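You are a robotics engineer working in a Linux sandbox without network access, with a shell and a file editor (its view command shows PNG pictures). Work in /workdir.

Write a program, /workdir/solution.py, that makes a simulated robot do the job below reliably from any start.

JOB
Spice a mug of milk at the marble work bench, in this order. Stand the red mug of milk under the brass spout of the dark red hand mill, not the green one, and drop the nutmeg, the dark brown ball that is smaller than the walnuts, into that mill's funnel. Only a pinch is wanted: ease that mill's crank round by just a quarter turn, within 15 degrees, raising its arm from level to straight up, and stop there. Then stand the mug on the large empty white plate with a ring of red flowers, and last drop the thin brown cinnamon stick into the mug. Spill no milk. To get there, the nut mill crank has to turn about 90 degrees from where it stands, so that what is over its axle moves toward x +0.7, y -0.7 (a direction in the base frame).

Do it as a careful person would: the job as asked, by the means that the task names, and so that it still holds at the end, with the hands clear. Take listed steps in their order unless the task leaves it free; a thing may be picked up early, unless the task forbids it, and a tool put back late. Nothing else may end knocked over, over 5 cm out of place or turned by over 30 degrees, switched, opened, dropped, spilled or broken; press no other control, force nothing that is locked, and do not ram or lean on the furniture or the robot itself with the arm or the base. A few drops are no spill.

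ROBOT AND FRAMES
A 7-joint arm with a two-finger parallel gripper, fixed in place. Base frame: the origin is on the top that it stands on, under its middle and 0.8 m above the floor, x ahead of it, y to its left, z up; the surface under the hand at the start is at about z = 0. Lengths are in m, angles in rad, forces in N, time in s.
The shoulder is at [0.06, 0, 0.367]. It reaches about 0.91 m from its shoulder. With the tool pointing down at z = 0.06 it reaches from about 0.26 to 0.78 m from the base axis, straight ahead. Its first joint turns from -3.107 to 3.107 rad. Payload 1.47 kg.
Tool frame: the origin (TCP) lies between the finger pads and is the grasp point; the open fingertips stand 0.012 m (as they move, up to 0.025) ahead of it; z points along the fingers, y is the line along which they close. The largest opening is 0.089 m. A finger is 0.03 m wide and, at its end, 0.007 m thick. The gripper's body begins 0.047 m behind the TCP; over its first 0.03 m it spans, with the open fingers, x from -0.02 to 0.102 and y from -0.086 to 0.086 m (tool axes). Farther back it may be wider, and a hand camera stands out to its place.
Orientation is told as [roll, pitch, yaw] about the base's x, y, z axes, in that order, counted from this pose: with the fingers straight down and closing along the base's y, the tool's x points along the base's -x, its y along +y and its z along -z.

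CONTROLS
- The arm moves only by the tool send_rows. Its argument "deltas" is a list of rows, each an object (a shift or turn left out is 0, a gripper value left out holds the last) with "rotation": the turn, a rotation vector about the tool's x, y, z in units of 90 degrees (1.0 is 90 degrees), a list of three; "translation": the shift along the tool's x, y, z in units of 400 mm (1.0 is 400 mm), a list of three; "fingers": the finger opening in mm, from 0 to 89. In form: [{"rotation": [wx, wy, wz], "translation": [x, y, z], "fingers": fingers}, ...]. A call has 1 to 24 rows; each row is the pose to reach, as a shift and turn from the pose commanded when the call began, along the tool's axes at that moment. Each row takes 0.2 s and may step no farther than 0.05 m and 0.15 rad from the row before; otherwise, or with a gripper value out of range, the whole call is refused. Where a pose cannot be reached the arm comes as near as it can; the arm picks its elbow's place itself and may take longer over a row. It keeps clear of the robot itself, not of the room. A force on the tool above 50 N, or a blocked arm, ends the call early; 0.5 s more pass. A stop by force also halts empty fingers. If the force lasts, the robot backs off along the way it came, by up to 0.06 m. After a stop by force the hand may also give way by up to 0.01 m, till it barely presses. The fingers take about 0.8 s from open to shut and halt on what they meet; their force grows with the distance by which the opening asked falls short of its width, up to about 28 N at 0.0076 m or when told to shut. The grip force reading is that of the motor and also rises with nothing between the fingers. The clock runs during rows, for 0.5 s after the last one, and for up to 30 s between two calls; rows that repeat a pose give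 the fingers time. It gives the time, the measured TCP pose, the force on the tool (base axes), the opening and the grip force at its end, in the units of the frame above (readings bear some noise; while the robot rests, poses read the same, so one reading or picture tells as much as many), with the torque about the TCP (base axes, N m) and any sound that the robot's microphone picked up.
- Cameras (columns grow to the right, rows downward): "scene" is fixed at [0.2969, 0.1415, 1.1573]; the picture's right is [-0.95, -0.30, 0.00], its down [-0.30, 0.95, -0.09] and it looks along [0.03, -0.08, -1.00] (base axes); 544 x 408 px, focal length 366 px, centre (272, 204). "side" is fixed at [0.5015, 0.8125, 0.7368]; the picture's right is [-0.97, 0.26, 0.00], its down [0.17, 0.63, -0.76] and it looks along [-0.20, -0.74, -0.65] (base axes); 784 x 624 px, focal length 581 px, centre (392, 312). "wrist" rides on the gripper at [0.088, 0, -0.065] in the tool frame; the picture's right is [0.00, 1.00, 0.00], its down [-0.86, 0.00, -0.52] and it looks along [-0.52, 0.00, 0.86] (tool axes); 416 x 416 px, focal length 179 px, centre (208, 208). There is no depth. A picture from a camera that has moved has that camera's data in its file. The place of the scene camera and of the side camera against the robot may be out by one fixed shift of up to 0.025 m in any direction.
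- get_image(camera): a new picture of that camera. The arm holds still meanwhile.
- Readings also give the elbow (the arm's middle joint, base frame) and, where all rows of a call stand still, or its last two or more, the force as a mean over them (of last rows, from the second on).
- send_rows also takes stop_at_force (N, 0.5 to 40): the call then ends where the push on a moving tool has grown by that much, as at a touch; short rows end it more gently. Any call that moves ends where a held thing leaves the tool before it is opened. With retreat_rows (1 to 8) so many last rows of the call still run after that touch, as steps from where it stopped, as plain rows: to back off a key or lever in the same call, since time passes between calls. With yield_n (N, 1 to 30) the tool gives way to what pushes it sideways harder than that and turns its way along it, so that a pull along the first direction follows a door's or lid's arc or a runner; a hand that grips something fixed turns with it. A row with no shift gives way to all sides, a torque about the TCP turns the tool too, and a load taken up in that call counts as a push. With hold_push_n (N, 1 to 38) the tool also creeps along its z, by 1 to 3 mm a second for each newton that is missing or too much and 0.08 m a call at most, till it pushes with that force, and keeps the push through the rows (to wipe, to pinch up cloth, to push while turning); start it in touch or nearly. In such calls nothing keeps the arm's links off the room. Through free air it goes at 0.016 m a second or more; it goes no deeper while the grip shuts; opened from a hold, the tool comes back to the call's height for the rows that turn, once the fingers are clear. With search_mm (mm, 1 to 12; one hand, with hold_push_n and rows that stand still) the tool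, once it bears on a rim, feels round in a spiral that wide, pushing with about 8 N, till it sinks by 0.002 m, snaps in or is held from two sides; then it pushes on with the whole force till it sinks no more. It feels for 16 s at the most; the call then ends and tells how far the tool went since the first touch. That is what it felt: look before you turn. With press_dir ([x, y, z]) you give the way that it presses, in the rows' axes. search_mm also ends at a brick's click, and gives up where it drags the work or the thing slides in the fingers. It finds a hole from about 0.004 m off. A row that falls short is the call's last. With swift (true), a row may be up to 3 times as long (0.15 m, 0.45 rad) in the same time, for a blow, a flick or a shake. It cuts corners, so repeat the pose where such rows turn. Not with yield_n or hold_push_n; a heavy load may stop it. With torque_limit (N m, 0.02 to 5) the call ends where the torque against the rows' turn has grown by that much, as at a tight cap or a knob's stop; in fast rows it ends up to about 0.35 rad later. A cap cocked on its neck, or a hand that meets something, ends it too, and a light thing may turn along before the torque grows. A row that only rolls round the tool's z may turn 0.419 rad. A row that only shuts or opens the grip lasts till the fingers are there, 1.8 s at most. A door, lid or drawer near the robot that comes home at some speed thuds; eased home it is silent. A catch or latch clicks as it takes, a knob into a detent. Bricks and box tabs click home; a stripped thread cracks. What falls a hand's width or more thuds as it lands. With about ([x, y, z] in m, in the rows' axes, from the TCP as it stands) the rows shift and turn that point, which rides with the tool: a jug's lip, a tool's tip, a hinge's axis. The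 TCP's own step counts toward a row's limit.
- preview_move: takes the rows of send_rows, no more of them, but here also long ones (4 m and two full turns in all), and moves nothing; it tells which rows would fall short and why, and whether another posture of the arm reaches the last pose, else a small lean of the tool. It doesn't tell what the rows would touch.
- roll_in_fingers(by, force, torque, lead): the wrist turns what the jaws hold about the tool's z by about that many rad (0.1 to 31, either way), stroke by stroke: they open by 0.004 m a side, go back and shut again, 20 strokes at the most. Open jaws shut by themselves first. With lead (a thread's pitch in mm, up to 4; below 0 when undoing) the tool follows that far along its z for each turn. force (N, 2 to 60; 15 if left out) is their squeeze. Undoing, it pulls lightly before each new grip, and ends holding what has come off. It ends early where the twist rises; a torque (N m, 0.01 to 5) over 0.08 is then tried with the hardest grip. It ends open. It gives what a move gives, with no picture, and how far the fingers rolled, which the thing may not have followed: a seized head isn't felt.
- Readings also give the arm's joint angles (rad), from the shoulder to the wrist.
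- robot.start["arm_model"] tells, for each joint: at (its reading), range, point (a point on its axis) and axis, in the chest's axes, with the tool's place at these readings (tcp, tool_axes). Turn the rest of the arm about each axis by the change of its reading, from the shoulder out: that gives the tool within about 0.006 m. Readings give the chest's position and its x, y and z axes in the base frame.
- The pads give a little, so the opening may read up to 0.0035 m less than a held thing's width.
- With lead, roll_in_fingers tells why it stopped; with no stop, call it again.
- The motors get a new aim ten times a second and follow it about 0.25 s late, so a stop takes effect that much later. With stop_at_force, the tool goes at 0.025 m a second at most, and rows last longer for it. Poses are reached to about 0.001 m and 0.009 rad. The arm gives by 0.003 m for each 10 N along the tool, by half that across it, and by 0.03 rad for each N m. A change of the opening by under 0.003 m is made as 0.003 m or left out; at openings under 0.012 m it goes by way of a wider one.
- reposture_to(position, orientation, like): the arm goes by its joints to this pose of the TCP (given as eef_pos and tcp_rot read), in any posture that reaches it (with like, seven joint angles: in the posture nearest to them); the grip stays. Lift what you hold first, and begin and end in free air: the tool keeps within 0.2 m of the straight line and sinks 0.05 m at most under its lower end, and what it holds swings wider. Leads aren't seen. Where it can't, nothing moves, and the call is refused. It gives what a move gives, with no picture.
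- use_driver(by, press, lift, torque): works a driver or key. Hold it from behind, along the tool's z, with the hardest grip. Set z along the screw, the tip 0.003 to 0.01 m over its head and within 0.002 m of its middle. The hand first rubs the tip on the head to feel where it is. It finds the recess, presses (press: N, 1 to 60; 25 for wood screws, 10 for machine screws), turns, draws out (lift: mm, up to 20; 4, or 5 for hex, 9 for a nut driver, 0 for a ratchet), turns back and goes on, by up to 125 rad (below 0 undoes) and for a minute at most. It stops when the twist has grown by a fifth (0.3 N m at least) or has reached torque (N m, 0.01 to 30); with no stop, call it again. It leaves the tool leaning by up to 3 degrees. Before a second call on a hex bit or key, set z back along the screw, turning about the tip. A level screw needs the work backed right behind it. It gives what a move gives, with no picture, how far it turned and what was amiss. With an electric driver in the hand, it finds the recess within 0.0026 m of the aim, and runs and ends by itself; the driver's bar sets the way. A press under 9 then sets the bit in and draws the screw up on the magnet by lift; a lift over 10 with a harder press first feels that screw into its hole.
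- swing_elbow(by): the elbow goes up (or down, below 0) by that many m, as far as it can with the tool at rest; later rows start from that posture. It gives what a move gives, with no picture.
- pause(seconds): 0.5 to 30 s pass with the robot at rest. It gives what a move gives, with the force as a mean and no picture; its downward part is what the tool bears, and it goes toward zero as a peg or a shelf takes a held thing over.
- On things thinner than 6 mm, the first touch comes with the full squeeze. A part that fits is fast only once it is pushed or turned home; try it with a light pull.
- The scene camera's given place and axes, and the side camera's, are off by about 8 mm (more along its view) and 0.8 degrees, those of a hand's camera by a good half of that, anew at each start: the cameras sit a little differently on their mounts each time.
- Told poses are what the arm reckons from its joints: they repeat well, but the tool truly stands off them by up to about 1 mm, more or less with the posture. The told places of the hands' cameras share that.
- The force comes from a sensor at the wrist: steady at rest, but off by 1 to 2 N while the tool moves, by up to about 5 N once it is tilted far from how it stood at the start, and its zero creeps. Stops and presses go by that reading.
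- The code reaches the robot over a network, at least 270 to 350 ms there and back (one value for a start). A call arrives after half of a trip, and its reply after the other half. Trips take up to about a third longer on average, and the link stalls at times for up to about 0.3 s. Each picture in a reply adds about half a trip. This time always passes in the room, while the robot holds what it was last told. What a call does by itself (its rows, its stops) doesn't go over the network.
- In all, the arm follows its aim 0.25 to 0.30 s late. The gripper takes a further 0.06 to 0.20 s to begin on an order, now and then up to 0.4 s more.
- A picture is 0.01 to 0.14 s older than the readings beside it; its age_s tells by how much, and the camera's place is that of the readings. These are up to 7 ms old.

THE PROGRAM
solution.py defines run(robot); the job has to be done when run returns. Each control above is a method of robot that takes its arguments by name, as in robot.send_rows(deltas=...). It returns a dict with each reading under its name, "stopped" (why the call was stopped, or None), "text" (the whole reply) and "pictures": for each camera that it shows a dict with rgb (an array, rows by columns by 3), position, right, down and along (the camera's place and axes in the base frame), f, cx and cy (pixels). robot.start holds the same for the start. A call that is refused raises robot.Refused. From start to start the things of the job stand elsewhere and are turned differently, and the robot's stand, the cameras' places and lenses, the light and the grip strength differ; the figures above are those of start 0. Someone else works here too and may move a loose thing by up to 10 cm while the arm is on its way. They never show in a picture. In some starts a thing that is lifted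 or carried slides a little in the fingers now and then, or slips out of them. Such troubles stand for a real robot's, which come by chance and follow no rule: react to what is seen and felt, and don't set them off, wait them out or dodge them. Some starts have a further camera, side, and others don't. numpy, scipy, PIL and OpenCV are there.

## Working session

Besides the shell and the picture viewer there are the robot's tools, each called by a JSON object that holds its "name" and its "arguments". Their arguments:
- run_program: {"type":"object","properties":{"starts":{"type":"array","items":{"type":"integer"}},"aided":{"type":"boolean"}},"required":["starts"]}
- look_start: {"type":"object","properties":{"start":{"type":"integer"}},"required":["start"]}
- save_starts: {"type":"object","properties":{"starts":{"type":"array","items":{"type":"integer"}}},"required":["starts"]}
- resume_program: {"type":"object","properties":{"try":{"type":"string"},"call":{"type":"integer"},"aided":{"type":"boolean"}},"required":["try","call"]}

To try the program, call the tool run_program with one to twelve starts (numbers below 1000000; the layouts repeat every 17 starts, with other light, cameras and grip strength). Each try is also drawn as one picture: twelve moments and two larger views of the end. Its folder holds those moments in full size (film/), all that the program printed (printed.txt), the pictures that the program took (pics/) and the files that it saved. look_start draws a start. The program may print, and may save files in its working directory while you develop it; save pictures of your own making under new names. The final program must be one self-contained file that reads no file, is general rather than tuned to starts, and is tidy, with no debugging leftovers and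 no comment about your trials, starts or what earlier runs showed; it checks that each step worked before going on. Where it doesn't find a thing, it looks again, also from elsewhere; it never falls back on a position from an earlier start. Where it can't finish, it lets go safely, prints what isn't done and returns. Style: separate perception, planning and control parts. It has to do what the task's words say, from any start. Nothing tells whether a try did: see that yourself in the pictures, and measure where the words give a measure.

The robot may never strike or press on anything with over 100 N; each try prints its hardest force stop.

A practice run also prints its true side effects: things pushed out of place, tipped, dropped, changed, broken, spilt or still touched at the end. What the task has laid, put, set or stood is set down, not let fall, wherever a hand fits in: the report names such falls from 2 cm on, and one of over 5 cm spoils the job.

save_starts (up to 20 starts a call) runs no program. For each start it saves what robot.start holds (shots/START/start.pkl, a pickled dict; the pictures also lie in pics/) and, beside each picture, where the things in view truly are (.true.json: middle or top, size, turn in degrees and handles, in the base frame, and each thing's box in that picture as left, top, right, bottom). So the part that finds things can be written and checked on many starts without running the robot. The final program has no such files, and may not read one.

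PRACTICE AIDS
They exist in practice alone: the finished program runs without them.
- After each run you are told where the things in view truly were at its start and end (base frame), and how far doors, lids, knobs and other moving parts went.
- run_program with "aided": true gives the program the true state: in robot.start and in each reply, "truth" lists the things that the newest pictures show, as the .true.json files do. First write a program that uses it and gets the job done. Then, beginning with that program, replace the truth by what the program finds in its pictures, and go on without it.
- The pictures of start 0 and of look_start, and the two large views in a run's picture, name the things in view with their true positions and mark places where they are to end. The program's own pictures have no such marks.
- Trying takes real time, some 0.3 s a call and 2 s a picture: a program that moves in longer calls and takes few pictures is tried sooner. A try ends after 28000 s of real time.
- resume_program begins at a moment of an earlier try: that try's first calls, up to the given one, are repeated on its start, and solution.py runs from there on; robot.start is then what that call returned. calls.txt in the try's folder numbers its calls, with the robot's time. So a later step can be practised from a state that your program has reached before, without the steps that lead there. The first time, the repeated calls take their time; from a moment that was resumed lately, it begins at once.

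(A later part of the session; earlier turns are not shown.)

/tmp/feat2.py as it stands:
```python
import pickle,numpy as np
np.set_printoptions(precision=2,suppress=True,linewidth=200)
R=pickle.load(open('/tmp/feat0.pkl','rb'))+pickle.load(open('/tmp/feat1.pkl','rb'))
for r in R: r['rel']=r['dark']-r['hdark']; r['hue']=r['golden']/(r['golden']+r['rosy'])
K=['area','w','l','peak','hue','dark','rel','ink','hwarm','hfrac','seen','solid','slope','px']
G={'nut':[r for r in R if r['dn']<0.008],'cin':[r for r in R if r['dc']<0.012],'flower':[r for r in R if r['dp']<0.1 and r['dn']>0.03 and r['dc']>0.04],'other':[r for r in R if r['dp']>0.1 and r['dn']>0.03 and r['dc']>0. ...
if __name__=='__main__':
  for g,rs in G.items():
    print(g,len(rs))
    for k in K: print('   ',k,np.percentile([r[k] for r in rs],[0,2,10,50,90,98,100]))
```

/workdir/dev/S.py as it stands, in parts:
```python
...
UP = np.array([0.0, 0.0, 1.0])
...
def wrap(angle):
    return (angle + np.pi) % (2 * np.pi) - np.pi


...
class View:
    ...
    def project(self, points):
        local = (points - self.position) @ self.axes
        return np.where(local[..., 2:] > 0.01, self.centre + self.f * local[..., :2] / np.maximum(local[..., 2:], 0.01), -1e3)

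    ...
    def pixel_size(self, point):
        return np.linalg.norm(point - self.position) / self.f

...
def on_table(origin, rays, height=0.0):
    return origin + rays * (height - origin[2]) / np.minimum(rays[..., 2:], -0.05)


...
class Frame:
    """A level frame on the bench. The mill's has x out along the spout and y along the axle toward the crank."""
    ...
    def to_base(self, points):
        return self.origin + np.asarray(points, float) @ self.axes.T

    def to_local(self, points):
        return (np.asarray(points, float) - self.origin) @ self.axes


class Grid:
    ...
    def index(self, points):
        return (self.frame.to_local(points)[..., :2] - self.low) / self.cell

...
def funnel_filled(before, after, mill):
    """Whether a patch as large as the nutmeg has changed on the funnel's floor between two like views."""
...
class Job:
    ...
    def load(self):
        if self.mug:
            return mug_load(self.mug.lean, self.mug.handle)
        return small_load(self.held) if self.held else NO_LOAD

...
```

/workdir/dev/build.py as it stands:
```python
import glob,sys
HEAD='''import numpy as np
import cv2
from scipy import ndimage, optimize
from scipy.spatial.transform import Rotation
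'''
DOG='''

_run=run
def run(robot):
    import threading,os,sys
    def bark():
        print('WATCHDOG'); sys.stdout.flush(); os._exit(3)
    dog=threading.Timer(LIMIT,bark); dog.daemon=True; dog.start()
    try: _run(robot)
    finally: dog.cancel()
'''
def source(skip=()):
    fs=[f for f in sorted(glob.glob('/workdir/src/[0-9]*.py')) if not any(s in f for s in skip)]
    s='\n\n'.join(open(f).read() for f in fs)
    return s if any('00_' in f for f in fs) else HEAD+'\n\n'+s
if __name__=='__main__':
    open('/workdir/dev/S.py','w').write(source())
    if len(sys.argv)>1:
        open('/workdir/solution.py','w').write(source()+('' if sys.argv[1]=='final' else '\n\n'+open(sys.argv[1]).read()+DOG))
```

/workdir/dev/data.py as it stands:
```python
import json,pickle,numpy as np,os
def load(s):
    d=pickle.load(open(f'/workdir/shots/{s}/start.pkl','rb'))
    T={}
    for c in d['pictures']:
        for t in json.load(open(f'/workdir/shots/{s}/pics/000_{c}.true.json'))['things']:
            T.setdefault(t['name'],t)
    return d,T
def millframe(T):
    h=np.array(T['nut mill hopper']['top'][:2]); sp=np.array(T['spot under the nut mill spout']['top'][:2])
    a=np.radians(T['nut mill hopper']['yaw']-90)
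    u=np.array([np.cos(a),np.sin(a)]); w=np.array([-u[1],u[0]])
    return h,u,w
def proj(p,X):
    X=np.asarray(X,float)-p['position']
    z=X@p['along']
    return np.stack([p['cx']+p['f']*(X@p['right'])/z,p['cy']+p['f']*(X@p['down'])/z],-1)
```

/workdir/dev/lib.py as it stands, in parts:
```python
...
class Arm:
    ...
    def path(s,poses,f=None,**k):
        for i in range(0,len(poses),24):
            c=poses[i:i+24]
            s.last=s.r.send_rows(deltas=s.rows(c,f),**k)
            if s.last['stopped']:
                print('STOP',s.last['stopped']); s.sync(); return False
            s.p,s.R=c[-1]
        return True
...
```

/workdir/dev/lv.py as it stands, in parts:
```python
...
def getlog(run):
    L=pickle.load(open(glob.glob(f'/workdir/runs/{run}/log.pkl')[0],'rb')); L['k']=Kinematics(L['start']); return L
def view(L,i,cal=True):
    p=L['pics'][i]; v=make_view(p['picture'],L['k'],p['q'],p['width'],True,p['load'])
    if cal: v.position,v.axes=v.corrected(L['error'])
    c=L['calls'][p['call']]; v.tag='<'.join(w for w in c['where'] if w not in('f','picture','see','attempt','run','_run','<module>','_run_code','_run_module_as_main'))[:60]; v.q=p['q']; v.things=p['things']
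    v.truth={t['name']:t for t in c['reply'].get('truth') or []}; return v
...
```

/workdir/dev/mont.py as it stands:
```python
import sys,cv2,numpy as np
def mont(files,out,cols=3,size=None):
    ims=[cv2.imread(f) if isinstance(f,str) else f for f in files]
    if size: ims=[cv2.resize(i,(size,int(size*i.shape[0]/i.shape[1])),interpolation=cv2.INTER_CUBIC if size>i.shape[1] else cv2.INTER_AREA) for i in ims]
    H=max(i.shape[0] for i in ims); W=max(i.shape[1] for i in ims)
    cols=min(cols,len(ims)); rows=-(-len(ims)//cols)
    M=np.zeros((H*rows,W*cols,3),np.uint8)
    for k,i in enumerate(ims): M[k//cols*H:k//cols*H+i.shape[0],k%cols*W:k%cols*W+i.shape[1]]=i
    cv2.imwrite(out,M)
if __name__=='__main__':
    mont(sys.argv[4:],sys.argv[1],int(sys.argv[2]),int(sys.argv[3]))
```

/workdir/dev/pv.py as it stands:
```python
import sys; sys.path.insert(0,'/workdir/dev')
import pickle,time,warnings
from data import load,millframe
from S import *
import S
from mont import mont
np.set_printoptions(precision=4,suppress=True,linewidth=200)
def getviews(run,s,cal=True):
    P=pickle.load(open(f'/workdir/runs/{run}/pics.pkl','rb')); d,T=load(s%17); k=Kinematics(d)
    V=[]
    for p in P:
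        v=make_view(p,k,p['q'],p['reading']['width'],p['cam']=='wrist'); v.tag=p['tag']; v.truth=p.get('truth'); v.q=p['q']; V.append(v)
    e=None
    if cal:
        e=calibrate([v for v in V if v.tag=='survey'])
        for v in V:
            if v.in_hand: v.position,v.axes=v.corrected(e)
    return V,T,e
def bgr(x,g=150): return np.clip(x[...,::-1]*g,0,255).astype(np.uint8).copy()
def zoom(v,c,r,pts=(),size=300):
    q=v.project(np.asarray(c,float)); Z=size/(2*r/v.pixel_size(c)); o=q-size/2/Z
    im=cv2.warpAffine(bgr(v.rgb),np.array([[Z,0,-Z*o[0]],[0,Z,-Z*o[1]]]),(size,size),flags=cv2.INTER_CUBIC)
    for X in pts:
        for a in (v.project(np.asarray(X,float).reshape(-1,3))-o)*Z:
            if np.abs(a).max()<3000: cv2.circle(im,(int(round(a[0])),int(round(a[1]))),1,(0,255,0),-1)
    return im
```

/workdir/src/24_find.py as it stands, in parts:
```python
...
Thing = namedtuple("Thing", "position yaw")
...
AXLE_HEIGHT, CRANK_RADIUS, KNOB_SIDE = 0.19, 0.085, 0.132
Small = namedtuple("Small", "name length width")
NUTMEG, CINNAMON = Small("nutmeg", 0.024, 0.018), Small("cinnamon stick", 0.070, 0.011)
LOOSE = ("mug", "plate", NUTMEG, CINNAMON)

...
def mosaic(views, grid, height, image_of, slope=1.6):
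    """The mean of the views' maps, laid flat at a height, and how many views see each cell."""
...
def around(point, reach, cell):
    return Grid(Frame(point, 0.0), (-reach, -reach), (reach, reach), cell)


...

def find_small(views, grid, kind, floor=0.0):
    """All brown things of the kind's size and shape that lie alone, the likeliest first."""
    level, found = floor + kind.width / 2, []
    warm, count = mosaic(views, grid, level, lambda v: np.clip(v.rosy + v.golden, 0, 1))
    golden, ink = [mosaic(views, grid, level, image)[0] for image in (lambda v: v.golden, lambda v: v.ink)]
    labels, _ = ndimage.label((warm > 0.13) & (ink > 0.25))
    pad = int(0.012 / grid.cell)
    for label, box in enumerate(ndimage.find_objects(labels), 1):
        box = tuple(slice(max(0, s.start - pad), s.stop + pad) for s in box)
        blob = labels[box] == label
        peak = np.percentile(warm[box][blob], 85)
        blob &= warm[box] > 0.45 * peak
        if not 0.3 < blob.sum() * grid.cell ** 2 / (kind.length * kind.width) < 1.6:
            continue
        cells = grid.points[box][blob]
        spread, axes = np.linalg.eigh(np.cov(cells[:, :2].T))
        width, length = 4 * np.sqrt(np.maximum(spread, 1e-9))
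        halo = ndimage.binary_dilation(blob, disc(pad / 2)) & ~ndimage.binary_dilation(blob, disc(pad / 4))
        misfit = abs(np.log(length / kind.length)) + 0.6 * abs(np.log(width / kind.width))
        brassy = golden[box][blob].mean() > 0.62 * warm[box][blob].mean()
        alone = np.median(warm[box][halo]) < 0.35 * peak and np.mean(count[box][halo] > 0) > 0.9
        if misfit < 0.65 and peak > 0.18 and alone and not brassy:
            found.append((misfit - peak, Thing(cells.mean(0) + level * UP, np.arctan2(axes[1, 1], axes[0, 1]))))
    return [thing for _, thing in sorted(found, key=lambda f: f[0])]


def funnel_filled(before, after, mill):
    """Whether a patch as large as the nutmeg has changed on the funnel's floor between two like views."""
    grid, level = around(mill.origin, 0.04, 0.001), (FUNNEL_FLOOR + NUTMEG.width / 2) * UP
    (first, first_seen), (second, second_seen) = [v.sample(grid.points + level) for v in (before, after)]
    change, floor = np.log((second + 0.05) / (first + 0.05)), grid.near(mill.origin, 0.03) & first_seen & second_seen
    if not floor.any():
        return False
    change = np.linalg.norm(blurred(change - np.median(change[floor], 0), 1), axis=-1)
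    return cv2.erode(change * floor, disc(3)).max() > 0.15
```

```bash
cd /workdir && cat > /tmp/feat3.py <<'E'
import sys; sys.path.insert(0,'/tmp')
from feat2 import *
def mis(r,kind):
    L,W,H={'nut':(22.5,16,0.505),'cin':(60,10,0.345)}[kind]
    z=[np.log(r['l']/L)/0.13,np.log(r['w']/W)/0.14,(r['hue']-H)/0.035,min(r['rel']-0.45,0)/0.08,min(r['solid']-0.99,0)/0.03,min(r['peak']-0.36,0)/0.06,r['hfrac']/0.12,(1-r['seen'])/0.1]
    return np.linalg.norm(z)
for kind in('nut','cin'):
    t=sorted(G[kind],key=lambda r:-mis(r,kind))
    print(kind,np.percentile([mis(r,kind) for r in t],[50,80,90,95,98]))
    for r in t[:10]: print('  T %.1f'%mis(r,kind),r['run'],r['i'],r['local'][:2],np.array([r[k] for k in K]))
    f=sorted([r for r in R if r['dn' if kind=='nut' else 'dc']>0.02],key=lambda r:mis(r,kind))
    for r in f[:14]: print('  F %.1f'%mis(r,kind),r['run'],r['i'],r['local'][:2],np.array([r[k] for k in K]))
print(K)
E
python3 /tmp/feat3.py
```

```text
nut [1.08 1.72 2.07 2.39 2.58]
  T 6.5 008_start18 10 [0.32 0.05] [244.    11.79  27.41   0.34   0.48   0.55   0.55   0.85   0.     0.     0.43   0.96   1.38   1.03]
  T 2.8 008_start17 16 [ 0.6  -0.02] [381.    15.26  32.04   0.37   0.49   0.6    0.69   0.95   0.01   0.     1.     0.99   1.3    2.32]
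  T 2.7 008_start17 17 [ 0.6  -0.02] [372.    15.1   31.65   0.37   0.52   0.61   0.7    0.96   0.01   0.     1.     0.99   1.3    2.32]
  T 2.5 006_start16 1 [0.52 0.01] [243.    15.98  19.49   0.3    0.45   0.29   0.34   0.56   0.01   0.     1.     0.99   0.34   2.81]
  T 2.4 008_start17 12 [ 0.6  -0.02] [358.    15.13  30.5    0.41   0.52   0.65   0.73   1.02   0.01   0.     1.     0.99   1.15   2.15]
  T 2.4 008_start18 4 [0.33 0.05] [189.    13.25  18.24   0.3    0.48   0.42   0.45   0.69   0.01   0.     1.     1.     0.28   2.64]
  T 2.4 006_start16 2 [0.52 0.01] [217.    14.52  19.21   0.3    0.45   0.34   0.42   0.61   0.01   0.     1.     0.99   0.04   2.67]
  T 2.4 008_start18 2 [0.33 0.05] [188.    12.99  18.55   0.32   0.47   0.43   0.46   0.72   0.01   0.     1.     0.99   0.43   2.89]
  T 2.4 008_start18 5 [0.33 0.05] [181.    12.86  18.12   0.34   0.49   0.47   0.53   0.77   0.01   0.     1.     0.99   0.28   2.64]
  T 2.3 008_start17 21 [ 0.6  -0.02] [358.    15.27  30.27   0.41   0.51   0.67   0.75   1.04   0.01   0.     1.     0.99   1.16   2.16]
  F 3.5 006_start3 7 [0.6  0.73] [294.    17.58  22.1    0.52   0.6    0.17   0.31   0.65   0.01   0.     1.     0.96   0.79   3.22]
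  F 3.5 006_start5 7 [0.59 0.73] [298.    17.27  23.41   0.54   0.6    0.24   0.33   0.74   0.01   0.     1.     0.94   0.66   3.14]
  F 4.3 006_start12 7 [0.59 0.73] [306.    18.49  22.67   0.58   0.61   0.19   0.3    0.72   0.     0.     1.     0.93   0.66   3.07]
  F 4.4 006_start6 4 [0.51 0.06] [173.    13.86  16.97   0.21   0.58   0.4    0.49   0.58   0.01   0.     1.     0.94   0.34   2.72]
  F 4.7 006_start12 7 [0.59 0.77] [382.    19.88  24.94   0.58   0.63   0.12   0.25   0.64   0.     0.     1.     0.98   0.75   3.21]
  F 4.9 006_start16 16 [-0.04 -0.22] [165.    12.67  17.2    0.46   0.56   0.45   0.31   0.88   0.     0.     0.67   0.96   1.51   2.17]
  F 4.9 006_start16 17 [-0.04 -0.22] [156.    12.    17.21   0.47   0.55   0.47   0.32   0.91   0.     0.     0.68   0.96   1.51   2.17]
  F 5.0 006_start16 18 [-0.04 -0.22] [170.    12.36  18.45   0.46   0.56   0.42   0.27   0.85   0.     0.     0.69   0.95   1.51   2.17]
  F 5.0 006_start16 15 [-0.04 -0.22] [168.    12.29  18.67   0.48   0.57   0.45   0.33   0.89   0.     0.     0.68   0.93   1.51   2.17]
  F 5.0 006_start16 14 [-0.04 -0.22] [171.    13.05  17.66   0.48   0.56   0.45   0.27   0.89   0.     0.     0.68   0.95   1.51   2.17]
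  F 5.2 006_start7 6 [0.2  0.42] [177.     9.96  25.19   0.24   0.5    1.5    0.58   1.72   0.05   0.12   1.     0.9    0.18   2.64]
  F 5.2 006_start6 2 [0.51 0.06] [124.    11.78  13.69   0.21   0.53   0.36   0.41   0.55   0.01   0.03   1.     0.98   0.34   2.72]
  F 5.3 008_start20 7 [0.41 0.52] [124.    10.37  16.28   0.35   0.61   0.34   0.39   0.68   0.     0.     1.     0.94   0.4    2.74]
  F 5.4 008_start17 7 [0.4  0.51] [115.     8.18  19.15   0.39   0.48   0.72   0.69   1.08   0.02   0.08   1.     0.93   0.45   2.75]
cin [1.06 1.55 2.51 3.72 5.53]
  T 13.3 006_start1 11 [ 0.34 -0.02] [88.    3.38 37.09  0.19  0.02  0.15  1.05  0.32  0.    0.    1.    0.89  0.79  3.29]
  T 9.2 008_start26 3 [0.61 0.07] [104.     4.45  31.32   0.21   0.19   0.41   0.93   0.6    0.     0.01   1.     0.95   0.75   3.13]
  T 6.0 008_start26 2 [0.61 0.07] [195.     8.16  33.08   0.37   0.31   0.48   0.75   0.82   0.     0.     0.73   0.92   0.55   2.97]
  T 5.4 008_start18 10 [ 0.34 -0.  ] [250.     9.44  35.86   0.59   0.35   0.46   0.5    1.     0.     0.     0.68   0.94   0.91   0.82]
  T 5.3 008_start17 7 [0.46 0.14] [288.     9.7   41.24   0.54   0.36   0.55   0.55   1.04   0.     0.     0.62   0.92   0.64   2.98]
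  T 5.1 008_start28 3 [ 0.54 -0.07] [251.     6.47  50.22   0.27   0.22   0.31   0.78   0.55   0.     0.     1.     0.98   0.61   3.01]
  T 4.8 008_start28 8 [ 0.53 -0.08] [489.    13.86  46.71   0.57   0.34   0.3    0.43   0.83   0.     0.     0.64   0.96   0.89   0.84]
  T 3.7 008_start18 11 [ 0.34 -0.01] [404.    12.02  44.49   0.56   0.34   0.51   0.58   1.02   0.     0.     0.77   0.96   0.53   1.33]
  T 3.2 008_start17 18 [0.47 0.14] [725.    14.34  64.57   0.57   0.34   0.38   0.3    0.9    0.03   0.     1.     1.     0.97   2.14]
  T 3.1 008_start17 6 [0.46 0.15] [432.     9.76  56.98   0.66   0.45   0.85   0.86   1.49   0.01   0.     1.     0.99   0.66   3.13]
  F 5.5 008_start21 38 [ 0.74 -0.04] [597.    13.24  67.98   0.63   0.31   0.68   0.61   1.33   0.1    0.     0.91   0.84   0.81   2.39]
  F 6.8 008_start21 24 [ 0.74 -0.04] [636.    13.66  73.28   0.61   0.3    0.68   0.61   1.31   0.09   0.     0.89   0.81   0.82   2.4 ]
  F 7.1 008_start17 16 [ 0.6  -0.02] [381.    15.26  32.04   0.37   0.49   0.6    0.69   0.95   0.01   0.     1.     0.99   1.3    2.32]
  F 7.5 006_start8 9 [ 0.18 -0.27] [391.    10.64  55.16   0.33   0.3    0.46   0.46   0.77   0.     0.14   0.46   0.85   1.52   2.17]
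  F 7.5 006_start12 11 [ 0.43 -0.05] [207.    11.07  25.56   0.58   0.35   0.53   0.45   1.05   0.01   0.     0.7    0.93   0.57   2.03]
  F 7.5 008_start27 16 [ 0.21 -0.29] [644.    13.78  72.33   0.31   0.28   0.66   0.41   0.95   0.05   0.05   0.62   0.82   1.51   2.54]
  F 7.6 008_start28 8 [ 0.38 -0.2 ] [585.    16.42  47.7    0.73   0.4    0.23   0.23   0.91   0.     0.     0.45   0.95   1.32   1.05]
  F 7.6 008_start17 17 [ 0.6  -0.02] [372.    15.1   31.65   0.37   0.52   0.61   0.7    0.96   0.01   0.     1.     0.99   1.3    2.32]
  F 7.7 008_start17 21 [ 0.6  -0.02] [358.    15.27  30.27   0.41   0.51   0.67   0.75   1.04   0.01   0.     1.     0.99   1.16   2.16]
  F 7.7 008_start30 11 [ 0.04 -0.27] [421.     5.78 102.71   0.33   0.49   1.14   0.59   1.45   0.     0.11   1.     0.9    0.6    3.04]
  F 7.8 008_start17 13 [ 0.6  -0.02] [356.    15.29  29.99   0.42   0.51   0.67   0.76   1.05   0.     0.     1.     0.99   1.15   2.16]
  F 7.8 008_start27 5 [ 0.53 -0.36] [110.     4.58  31.48   0.65   0.41   0.28   0.46   0.88   0.02   0.15   1.     0.97   0.95   3.45]
  F 7.9 008_start17 12 [ 0.6  -0.02] [358.    15.13  30.5    0.41   0.52   0.65   0.73   1.02   0.01   0.     1.     0.99   1.15   2.15]
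  F 7.9 008_start28 26 [ 0.45 -0.31] [1192.     17.95   89.52    0.62    0.34   -0.22    0.01    0.36    0.      0.01    0.82    0.94    0.88    2.13]
['area', 'w', 'l', 'peak', 'hue', 'dark', 'rel', 'ink', 'hwarm', 'hfrac', 'seen', 'solid', 'slope', 'px']
```

```bash
cd /workdir && export OMP_NUM_THREADS=1 OPENBLAS_NUM_THREADS=1 && python3 - <<'E'
import re
p='src/24_find.py'; s=open(p).read()
a=s.index('def find_small'); b=s.index('def funnel_filled')
s=s[:a]+'''def blob_misfit(kind, blob, maps, grid):
    """How unlike a kind of small thing a patch of the maps is (in standard deviations), and its long direction."""
    warm, golden, dark, seen = maps
    spread, axes = np.linalg.eigh(np.cov(grid.frame.axes[:2, :2] @ np.argwhere(blob).T * grid.cell))
    width, length = 4 * np.sqrt(np.maximum(spread, 1e-9))
    away, peak = ndimage.distance_transform_edt(~blob) * grid.cell, np.percentile(warm[blob], 85)
    core, halo = blob & (warm > 0.7 * peak), (away > 0.004) & (away < 0.014)
    faults = [np.log(length / (0.9 * kind.length)) / 0.14, np.log(width / (0.9 * kind.width)) / 0.14,
              (golden[core].mean() / warm[core].mean() - kind.hue) / 0.035,
              min(dark[core].mean() - np.median(dark[halo]) - 0.45, 0) / 0.08,
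              min(blob.sum() * grid.cell ** 2 / (np.pi / 4 * width * length) - 0.99, 0) / 0.03,
              min(peak - 0.36, 0) / 0.04, min(np.mean(warm[halo] > 0.4 * peak) / 0.12, 2),
              np.mean(~seen[halo & (away < 0.008)]) / 0.08]
    return np.linalg.norm(faults), np.arctan2(axes[1, 1], axes[0, 1])


def find_small(views, grid, kind, floor=0.0):
    """All solid, dark brown things of the kind's size, shape and hue, with their misfits."""
    level, pad, found = floor + kind.width / 2, int(0.014 / grid.cell), []
    (warm, count), (golden, _), (dark, _), (ink, _) = [mosaic(views, grid, level, image) for image in (
        lambda v: np.clip(v.rosy + v.golden, 0, 1), lambda v: v.golden, lambda v: v.dark, lambda v: v.ink)]
    for patches in ((warm > 0.13) & (ink > 0.25), (warm > 0.25) & (dark > 0.2)):
        labels = ndimage.label(patches)[0]
        for label, box in enumerate(ndimage.find_objects(labels), 1):
            box = tuple(slice(s.start - pad, s.stop + pad) for s in box)
            if any(s.start < 0 or s.stop > size for s, size in zip(box, grid.shape)):
                continue
            blob = labels[box] == label
            blob &= warm[box] > 0.45 * np.percentile(warm[box][blob], 85)
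            if 0.3 < blob.sum() * grid.cell ** 2 / (kind.length * kind.width) < 1.6:
                misfit, yaw = blob_misfit(kind, blob, (warm[box], golden[box], dark[box], count[box] > 0), grid)
                found.append((misfit, Thing(grid.points[box][blob].mean(0) + level * UP, yaw)))
    return [(misfit, thing) for misfit, thing in found if misfit < SMALL_MISFIT]


'''+s[b:]
s=s.replace('''Small = namedtuple("Small", "name length width")
NUTMEG, CINNAMON = Small("nutmeg", 0.024, 0.018), Small("cinnamon stick", 0.070, 0.011)
''','''Small = namedtuple("Small", "name length width hue")  # hue runs from red (0) to yellow (1)
NUTMEG, CINNAMON, SMALL_MISFIT = Small("nutmeg", 0.024, 0.018, 0.505), Small("cinnamon stick", 0.070, 0.011, 0.345), 3.8
''')
open(p,'w').write(s)
E
python3 dev/build.py && cat > /tmp/ev.py <<'E'
import sys; sys.path.insert(0,'/workdir/dev')
from lv import *
import os
S.SMALL_MISFIT=6.5
R=[]
for d in sorted(glob.glob('/workdir/runs/'+sys.argv[2]))[int(sys.argv[1])::2]:
    run=os.path.basename(d); L=getlog(run)
    T={t['name']:t for t in L['start']['truth']}; sv=[]; mill=Frame(*L['mill'])
    def add(views,grid,i,T):
        for kind in (NUTMEG,CINNAMON):
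            best={}
            for m,t in find_small(views,grid,kind):
                k=tuple(np.round(t.position[:2]/0.02))
                if k not in best or m<best[k][0]: best[k]=(m,t)
            for m,t in best.values():
                tr=T.get(kind.name)
                R.append((kind.name,m,np.linalg.norm(t.position-tr['centre']) if tr else 9,np.degrees(wrap(2*(t.yaw-np.radians(tr['yaw'])))/2) if tr else 0,run,i,mill.to_local(t.position)[:2]))
    for i,p in enumerate(L['pics']):
        if i>32: break
        v=view(L,i)
        for c in L['calls'][:p['call']+1]:
            T.update({t['name']:t for t in (c.get('reply',{}).get('truth') or [])})
        if 'survey' in v.tag: sv.append(v); T0=dict(T)
        ctr=on_table(v.position,v.axes[:,2])
        if np.linalg.norm((ctr-v.position)[:2])<0.5: add([v],around((ctr+v.position)/2*[1,1,0],0.3,0.001),i,T)
    add(sv,around(mill.to_base([0.45,-0.05,0]),0.5,0.0015),-1,T0)
pickle.dump(R,open(f'/tmp/ev{sys.argv[1]}.pkl','wb'))
E
time (timeout 280 python3 /tmp/ev.py 0 '00[68]_*' & timeout 280 python3 /tmp/ev.py 1 '00[68]_*'; wait)
cat > /tmp/ev2.py <<'E'
import pickle,numpy as np
np.set_printoptions(precision=3,suppress=True)
R=pickle.load(open('/tmp/ev0.pkl','rb'))+pickle.load(open('/tmp/ev1.pkl','rb'))
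for k in('nutmeg','cinnamon stick'):
    t=[r for r in R if r[0]==k and r[2]<0.015]; f=sorted([r for r in R if r[0]==k and r[2]>=0.015],key=lambda r:r[1])
    print(k,len(t),np.percentile([r[1] for r in t],[50,90,95,98,100]),'err',np.percentile([r[2] for r in t if r[1]<3.8],[50,90,100]),'yaw',np.percentile([abs(r[3]) for r in t if r[1]<3.8],[50,90,100]))
    print('  survey',np.array([r[1] for r in t if r[5]==-1]))
    for r in f[:12]: print('   F %.1f'%r[1],r[4:])
E
python3 /tmp/ev2.py
```

```text
nutmeg 123 [0.978 1.997 2.302 2.565 2.625] err [0.002 0.003 0.005] yaw [ 7.001 15.073 48.894]
  survey [0.632 1.484 0.595 0.533 0.455 1.238 0.715 0.438 0.252 1.051 0.712 0.516
 1.402 0.996 0.573 0.713]
   F 4.2 ('006_start12', 7, array([0.594, 0.729]))
   F 5.2 ('006_start6', 4, array([0.505, 0.058]))
   F 5.4 ('006_start3', 7, array([0.354, 0.594]))
   F 5.5 ('006_start16', 15, array([-0.037, -0.218]))
   F 5.5 ('006_start16', 16, array([-0.037, -0.217]))
   F 5.5 ('006_start7', 6, array([0.203, 0.421]))
   F 5.5 ('006_start16', 17, array([-0.037, -0.218]))
   F 5.6 ('008_start21', 24, array([ 0.739, -0.36 ]))
   F 5.7 ('006_start16', 18, array([-0.037, -0.217]))
   F 5.7 ('006_start3', 7, array([0.398, 0.346]))
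   F 5.7 ('006_start16', 14, array([-0.037, -0.217]))
   F 5.8 ('008_start21', 32, array([ 0.739, -0.36 ]))
cinnamon stick 124 [1.072 2.084 3.242 4.19  5.846] err [0.002 0.004 0.006] yaw [0.865 1.573 3.533]
  survey [1.063 1.254 0.486 1.052 1.812 0.408 0.949 0.768 0.814 0.336 1.063 0.449
 1.475 1.154 1.668 0.658]
   F 4.4 ('008_start30', 11, array([ 0.059, -0.178]))
   F 4.7 ('008_start21', 32, array([ 0.739, -0.36 ]))
   F 5.0 ('006_start1', 11, array([ 0.058, -0.196]))
   F 5.0 ('008_start21', 24, array([ 0.739, -0.361]))
   F 5.7 ('008_start18', 21, array([ 0.06, -0.18]))
   F 6.3 ('008_start21', 24, array([ 0.74 , -0.043]))
real	1m34.887s
user	2m48.021s
sys	0m15.259s
```

```bash
cd /workdir && grep -n "find_small\|SMALL_MISFIT" src/* && cat dev/dry.py && sed -n 75,151p src/10_arm.py
```

```text
src/24_find.py:10:NUTMEG, CINNAMON, SMALL_MISFIT = Small("nutmeg", 0.024, 0.018, 0.505), Small("cinnamon stick", 0.070, 0.011, 0.345), 3.8
src/24_find.py:291:def find_small(views, grid, kind, floor=0.0):
src/24_find.py:307:    return [(misfit, thing) for misfit, thing in found if misfit < SMALL_MISFIT]
src/26_eyes.py:31:        found = find_small(views, around(centre, reach + 0.05, 0.001 if reach < 0.2 else 0.0015), name, floor)
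"""Dry run of the whole job: perception replaced by the truth, simple grasp physics."""
import sys,time,signal; sys.path.insert(0,'/workdir/dev')
import numpy as np, S
from S import *
from data import load,millframe
from fake import Fake
class Sim(Fake):
    def __init__(s,n,seed=None):
        Fake.__init__(s,n); T=s.T; h,u,w=millframe(T); s.mill=Frame(h,np.arctan2(u[1],u[0])); s.things={}; s.grasp=None; s.crank=0.; s.log=[]
        for name,key in(('mug','enamel mug'),('plate','dessert plate'),(NUTMEG,'nutmeg'),(CINNAMON,'cinnamon stick')):
            p=np.array(T[key]['centre']); y=np.radians(T[key]['yaw'])
            if name=='mug': p=p*[1,1,0]-0.015*heading(y)
            if name=='plate': p=p*[1,1,0]
            s.things[name]=Thing(p,y)
        s.relief=np.load('/workdir/dev/relief0.npy'); g=bench_grid(s.mill,0.003)
        s.relief[(g.local[...,0]>0.45)|((s.relief==np.float64(0.1))&(np.abs(g.local[...,1])<0.5))]=0
        s.relief[box_distance(g.points+0.08*UP,STAND_LOW,STAND_HIGH)<0.01]=0
        if seed is not None:
            r=np.random.default_rng(seed+1000*n)
            for name in s.things:
                for _ in range(100):
                    p=s.things[name].position+heading(r.uniform(0,7))*r.uniform(0.03,0.1); R={'mug':.075,'plate':.1,NUTMEG:.02,CINNAMON:.04}
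                    if (all(apart(p,t.position)>R[name]+R[o]+0.02 for o,t in s.things.items() if o!=name) and s.relief[g.near(p,R[name]+0.02)].max(initial=0)<0.012
                        and box_distance(p*[1,1,0]+0.08*UP,STAND_LOW,STAND_HIGH)>R[name]+0.01 and 0.25<s.mill.to_local(p)[0]<0.73-R[name]):
                        s.things[name]=Thing(p,s.things[name].yaw+r.uniform(-3,3)); break
    def track(s):
        if s.grasp:
            n,off,yaw=s.grasp; p,R=s.k.pose(s.q)
            if n=='crank': l=s.mill.to_local(p+R@off); s.crank=np.arctan2(l[2]-0.19,l[0])
            else: s.things[n]=Thing(p+R@off,yaw+np.arctan2(-R[0,1],R[1,1]))
    def reply(s,dt):
        s.track(); r=Fake.reply(s,dt); r['grasp_force']=15 if s.grasp else 0
        if s.grasp and s.grasp[0]=='mug' and s.things['mug'].position[2]>s.floor()+0.001: r['ft_force']=[0,0,-2.3]
        return r
    def floor(s): return 0.006 if apart(s.things['mug'].position,s.things['plate'].position)<0.06 else 0
    def send_rows(s,deltas,**k):
        w0=s.w; f=deltas[-1].get('fingers'); stop=None; p,R=s.k.pose(s.q)
        if 'stop_at_force' in k:
            low=s.things['mug'].position[2]-s.floor() if s.grasp and s.grasp[0]=='mug' else p[2]-0.025*-R[2,2]-0.015*abs(R[2,0])
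            for i,d in enumerate(deltas):
                dz=(R@d['translation'])[2]*0.4
                if low+dz<0:
                    deltas=deltas[:i]+[dict(d,translation=list(np.array(d['translation'])*max(low,0)/-dz))]; stop='force'; break
        r=Fake.send_rows(s,deltas,**k); p,R=s.k.pose(s.q)
        if f is not None:
            if s.grasp and f/1000>w0: s.grasp=None
            for n,t in list(s.things.items())+[('crank',Thing(s.mill.to_base(knob_centre(np.array(s.crank))),0))]:
                c=t.position+(0.056*UP if n=='mug' else 0); w={'mug':0.075,'crank':0.022,'plate':-1}.get(n) or n.width
                if f/1000<w-0.002 and np.linalg.norm(c-p)<0.03:
                    s.grasp=(n,R.T@(t.position-p),t.yaw-np.arctan2(-R[0,1],R[1,1])); s.w=w; s.log.append(f'{called(n)[:3]} tilt{np.degrees(np.arccos(min(1,-R[2,2]))):.0f}{"u" if R[2,0]<0 else "t"}')
        r=s.reply(-0.35); r['stopped']=stop; return r
def dry(n,seed=None):
    sim=Sim(n,seed)
    S.make_view=lambda *a:object(); S.spot_mill=lambda v:sim.mill; S.fit_mill=lambda v,m:sim.mill; S.measure_relief=lambda v,g:sim.relief.copy(); S.crank_angle=lambda v,m:sim.crank
    Eyes.view=lambda *a:object(); Eyes.calibrate=lambda *a:True; Eyes.mug_shift=lambda s,v,p:np.zeros(3)
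    Eyes.find=lambda s,name,v,c,reach,floor=0:sim.things[name] if apart(sim.things[name].position,c)<reach+0.2 and sim.things[name].position[2]<0.04 else None
    for n_ in ('funnel_filled',):
        if hasattr(S,n_): setattr(S,n_,lambda *a:True)
    t=time.time(); print(f'== {n} {seed}',end=' '); S.run(sim)
    print(f'   wall {time.time()-t:.0f} sim {sim.t:.0f} calls {sim.calls}',sim.log,{k:round(v,1) for k,v in TIMES.items()},flush=True); TIMES.clear()
TIMES={}
def timed(o,name):
    f=getattr(o,name)
    def g(*a,**k):
        t=time.time(); r=f(*a,**k); TIMES[name]=TIMES.get(name,0)+time.time()-t
        if name.startswith('plan_') and name!='plan_mug_carry' and VERB: print('   ',name,len(r),r and (round(r[0].cost,1),r[0].choice.round(2),r[0].postures[0].round(2)),round(time.time()-t,1))
        if name=='plan_mug_carry' and VERB: print('      carry',len(r),r and (round(r[0].cost,1),r[0].choice.round(2)),round(time.time()-t,1))
        if name=='route' and (r is None or VERB and len(r)>1): print('    route',r and len(r),a[1].round(2),a[2].round(2),a[0].room(np.array(a[1:3]),a[3]).round(3))
        return r
    setattr(o,name,g)
VERB='-v' in sys.argv
for n in ('plan_look','plan_mug_grasp','plan_mug_carry','plan_pick','plan_drop','plan_delivery','plan_crank'): timed(S,n)
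timed(Planner,'route')
if __name__=='__main__':
    for a in sys.argv[1:]:
        if a[0]!='-':
            signal.alarm(280); dry(*[int(x) for x in a.split(':')])
LINK_SPHERES = [np.array(s) for s in (
    beads([0, 0, -0.10], [0, -0.005, 0], 0.054, 3),
    beads([0, 0.080, 0], [0, 0.080, 0.11], 0.050, 3) + beads([0, 0.020, 0.13], [0, 0, 0.18], 0.050, 2),
    beads([0, 0, -0.08], [0.0525, 0.010, 0], 0.052, 3),
    beads([0, -0.070, 0], [-0.065, -0.065, 0.04], 0.048, 3) + beads([-0.0776, -0.02, 0.08], [-0.0776, 0, 0.16], 0.048, 3),
    beads([0, 0, -0.155], [0, -0.035, -0.125], 0.040, 2) + beads([0, -0.070, -0.095], [0, -0.075, 0], 0.038, 4),
    beads([0, -0.010, 0], [-0.076, 0, 0.005], 0.046, 3) + [[-0.076, 0, -0.02, 0.044], [-0.076, 0, 0.045, 0.044]],
)]
JOINT_AXES = (2, 1, 2, 1, 2, 1, 2)


class Kinematics:
    """Forward and inverse kinematics for whole arrays of postures, built from the robot's own arm model."""

    def __init__(self, start):
        model = start["arm_model"]
        self.low, self.high = np.array(model["range"]).T
        points = np.array([*model["point"], model["tcp"]]) + start["chest position"]
        axes, before, self.offsets = np.eye(3), np.zeros(3), []
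        for i, point in enumerate(points):
            self.offsets.append(axes.T @ (point - before))
            before = point
            if i < 7:
                axes = axes @ turn(JOINT_AXES[i], model["at"][i])
        self.mount = axes.T @ np.array(model["tool_axes"]).T
        self.mount = Rotation.from_matrix(self.mount).as_matrix()
        self.shoulder = points[0]

    def frames(self, q):
        """Origins and axes of the seven joints and, last, of the tool."""
        axes, origin, out = np.eye(3), np.zeros(q.shape[:-1] + (3,)), []
        for i in range(7):
            origin = origin + axes @ self.offsets[i]
            axes = axes @ turn(JOINT_AXES[i], q[..., i])
            out.append((origin, axes))
        return out + [(origin + axes @ self.offsets[7], axes @ self.mount)]

    def pose(self, q):
        return self.frames(np.asarray(q, float))[-1]

    def solve(self, q, position, axes, rounds=6, drift=0.0):
        """Damped least squares from the postures q; the spare freedom raises the elbow and shuns the limits."""
        q = np.array(q, float)
        for n in range(rounds + 1):
            frames = self.frames(q)
            tcp, now = frames[-1]
            error = np.concatenate([position - tcp, 0.3 * rotation_between(now, axes)], -1)
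            if n == rounds:
                return q, np.linalg.norm(error, axis=-1) < 5e-4
            spin = np.stack([frames[i][1][..., JOINT_AXES[i]] for i in range(7)], -2)
            origin = np.stack([frames[i][0] for i in range(7)], -2)
            rows = np.concatenate([np.cross(spin, tcp[..., None, :] - origin), 0.3 * spin], -1)
            wish = np.zeros_like(q)
            if drift and n < rounds - 3:
                wish[..., :3] = 4 * np.cross(spin[..., :3, :], frames[3][0][..., None, :] - self.shoulder)[..., 2]
                wish += 6 * (np.maximum(self.low + 0.5 - q, 0) - np.maximum(q - self.high + 0.5, 0))
                wish = drift * np.clip(wish, -1, 1)
            error = error - np.einsum("...ji,...j->...i", rows, wish)
            damping = 1e-5 + 0.02 * np.sum(error ** 2, -1)[..., None, None]
            square = np.swapaxes(rows, -1, -2) @ rows + damping * np.eye(6)
            step = (rows @ np.linalg.solve(square, error[..., None]))[..., 0] + wish
            step /= np.maximum(1, np.abs(step).max(-1, keepdims=True) / 0.5)
            q = np.clip(q + step, self.low + 0.03, self.high - 0.03)

    def spheres(self, q, hand):
        """The arm's links and then the hand, each as an array of (x, y, z, radius) in the base frame."""
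        frames = self.frames(np.asarray(q, float))
        return [placed(s, *f) for s, f in zip(LINK_SPHERES + [hand], frames[:6] + frames[7:])]


def placed(spheres, origin, axes):
    centres = spheres[..., :3] @ np.swapaxes(axes, -1, -2) + origin[..., None, :]
    return np.concatenate([centres, np.broadcast_to(spheres[..., 3:], centres.shape[:-1] + (1,))], -1)


STAND_LOW, STAND_HIGH = np.array([-0.141, -0.137, 0.066]), np.array([0.141, 0.226, 0.101])
POLE, POLE_RADIUS, PEDESTAL_RADIUS = np.array([-0.093, 0.176, 0.0]), 0.034, 0.11
```

```bash
cd /workdir && export OMP_NUM_THREADS=1 && cat > /tmp/a.py <<'E'
import sys; sys.path.insert(0,'/workdir/dev')
from lv import *
import os
ims=[]
for d in sorted(glob.glob('/workdir/runs/00[68]_*')):
    run=os.path.basename(d); L=getlog(run)
    ws=[]
    for c in L['calls']:
        w=c['where']
        if 'reply' in c and 'width' in c['reply'] and c['name']!='get_image' and 0.066<c['reply']['width']<0.084 and c['reply']['grasp_force']>10:
            t=[t for t in c['reply'].get('truth') or [] if 'mug' in t['name']]
            ws.append('%s%.1f/%.0f/%d'%('| ' if 'take_mug' in w else '',c['reply']['width']*1000,(c['reply']['eef_pos'][2]-t[0]['centre'][2]+0.0375)*1000 if t else 0,t[0]['tilt'] if t else -1))
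    print(run,' '.join(ws))
    for i,p in enumerate(L['pics']):
        if len(p['load'])>20 and len(ims)<8:
            v=view(L,i); im=bgr(v.rgb); ims.append(im)
mont(ims,'/workdir/v/m.png',4)
E
python3 /tmp/a.py
```

```text
006_start1 | 76.8/56/0 76.8/56/0 76.8/56/0 76.8/55/0 76.8/56/0
006_start12 | 75.7/56/0 75.7/56/1 75.7/57/0 75.7/57/0 75.7/56/0
006_start16 | 78.7/56/0 78.7/56/0 78.7/56/0 78.7/56/1 78.7/56/1
006_start3 | 77.9/55/0 73.9/92/0 73.9/92/0 73.6/75/1 73.6/75/1
006_start5 | 73.2/56/0 73.2/56/1 73.2/56/0 73.2/56/0 73.2/56/0 | 73.2/55/0 73.2/56/1 73.2/56/1 73.2/56/1 73.2/55/0 73.2/55/0
006_start6 | 77.2/56/0 77.2/56/0 76.4/56/1 76.4/57/1 76.4/56/1
006_start7 | 77.8/56/0 77.8/56/0 77.8/56/0 77.8/56/0 77.8/56/0
006_start8 | 76.4/56/0 74.1/59/2 74.1/58/1 74.1/59/2 74.1/59/2 74.1/59/2
008_start17 | 76.4/56/0 74.1/57/3 74.1/58/2 74.1/58/2 74.1/58/2 74.1/57/2 74.1/57/3
008_start18 | 76.8/56/0 75.2/84/2 75.2/85/2 75.2/84/2 74.8/84/1 | 74.0/55/0 73.2/57/3 73.2/57/3 73.2/56/3 73.2/57/3 73.2/56/3 | 74.0/56/0 74.0/56/1 74.0/56/1 74.0/57/1 74.0/57/1
008_start20 | 77.9/56/0 77.9/56/0 76.0/87/40 76.0/87/40 76.0/87/40 76.0/87/40 | 77.5/56/0 77.5/56/1 77.5/57/0 77.5/57/0 77.5/57/0 77.5/56/0 | 73.7/56/0 73.7/57/1 73.7/57/1 73.7/57/0 73.7/57/0
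008_start21 | 75.9/56/0 75.9/56/0 74.1/58/2 74.1/57/2 74.1/58/2 73.6/58/3 73.6/57/2 | 74.1/55/0 74.1/56/1 74.1/55/0 74.1/54/0 74.1/56/1 74.1/55/1
008_start26 | 76.0/56/0 74.2/58/2 74.2/58/2 74.2/58/2 74.2/58/2 74.2/58/2 | 74.2/55/0 74.2/56/0 74.2/56/0 74.2/56/0 74.2/55/0
008_start27 | 77.3/56/0 77.3/56/1 77.3/56/0 77.3/56/0 77.3/56/0 77.3/55/0
008_start28 | 79.2/56/0 79.2/58/1 79.2/58/1 79.2/57/1 79.2/58/1 79.2/57/0 | 79.2/57/0 79.2/57/0 79.2/57/0 79.2/57/0 79.2/57/0 79.2/57/0
008_start30 | 77.5/56/0 77.5/56/0 77.5/56/0 77.5/56/0 77.5/56/1 77.5/56/0 | 74.0/56/0 74.0/56/1 74.0/56/1 74.0/56/1 74.0/56/0 74.0/56/0
```

View /workdir/v/m.png

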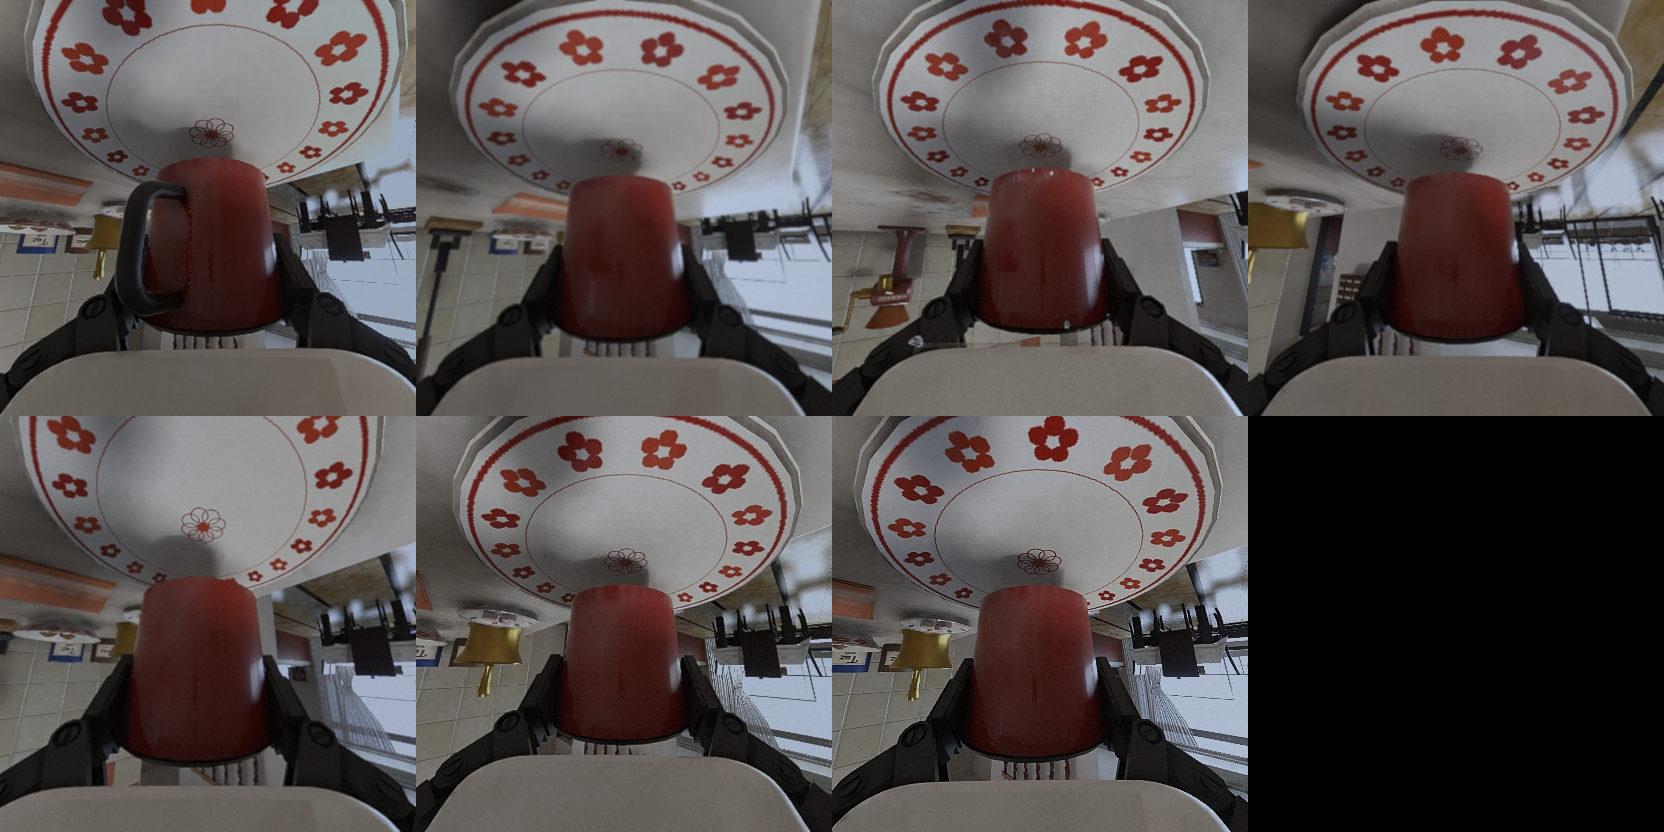

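```bash
cd /workdir && export OMP_NUM_THREADS=1 && cat > /tmp/a.py <<'E'
import sys; sys.path.insert(0,'/workdir/dev')
from lv import *
import os
ims=[]
def crop(v,P,r):
    c=v.project(P[None])[0]; h=r/v.pixel_size(P)
    M=np.array([[208/h,0,208-208/h*c[0]],[0,208/h,208-208/h*c[1]]])
    return cv2.warpAffine(bgr(v.rgb),M,(416,416),flags=cv2.INTER_CUBIC)
for run in ('008_start20','008_start26'):
    L=getlog(run); n=len(L['pics']); m=L['things']['mug'][0]
    j=[i for i in range(n) if view(L,i).tag=='mug_to_plate'][-1]
    ims+=[crop(view(L,i),m+0.06*UP,0.08) for i in (j,n-1)]
for run in ('008_start18','008_start20','008_start21','008_start26','008_start28','008_start30'):
    L=getlog(run); mill=Frame(*L['mill'])
    idx=[i for i in range(min(30,len(L['pics']))) if view(L,i).tag=='nutmeg_to_funnel']
    a,b=view(L,idx[0]),view(L,idx[1]); print(run,funnel_filled(a,b,mill),funnel_filled(a,a,mill))
    if len(ims)<12: ims+=[crop(v,mill.origin+0.24*UP,0.07) for v in (a,b)]
mont(ims,'/workdir/v/m.png',4)
E
python3 /tmp/a.py
```

```text
008_start18 True False
008_start20 True False
008_start21 True False
008_start26 True False
008_start28 True False
008_start30 True False
```

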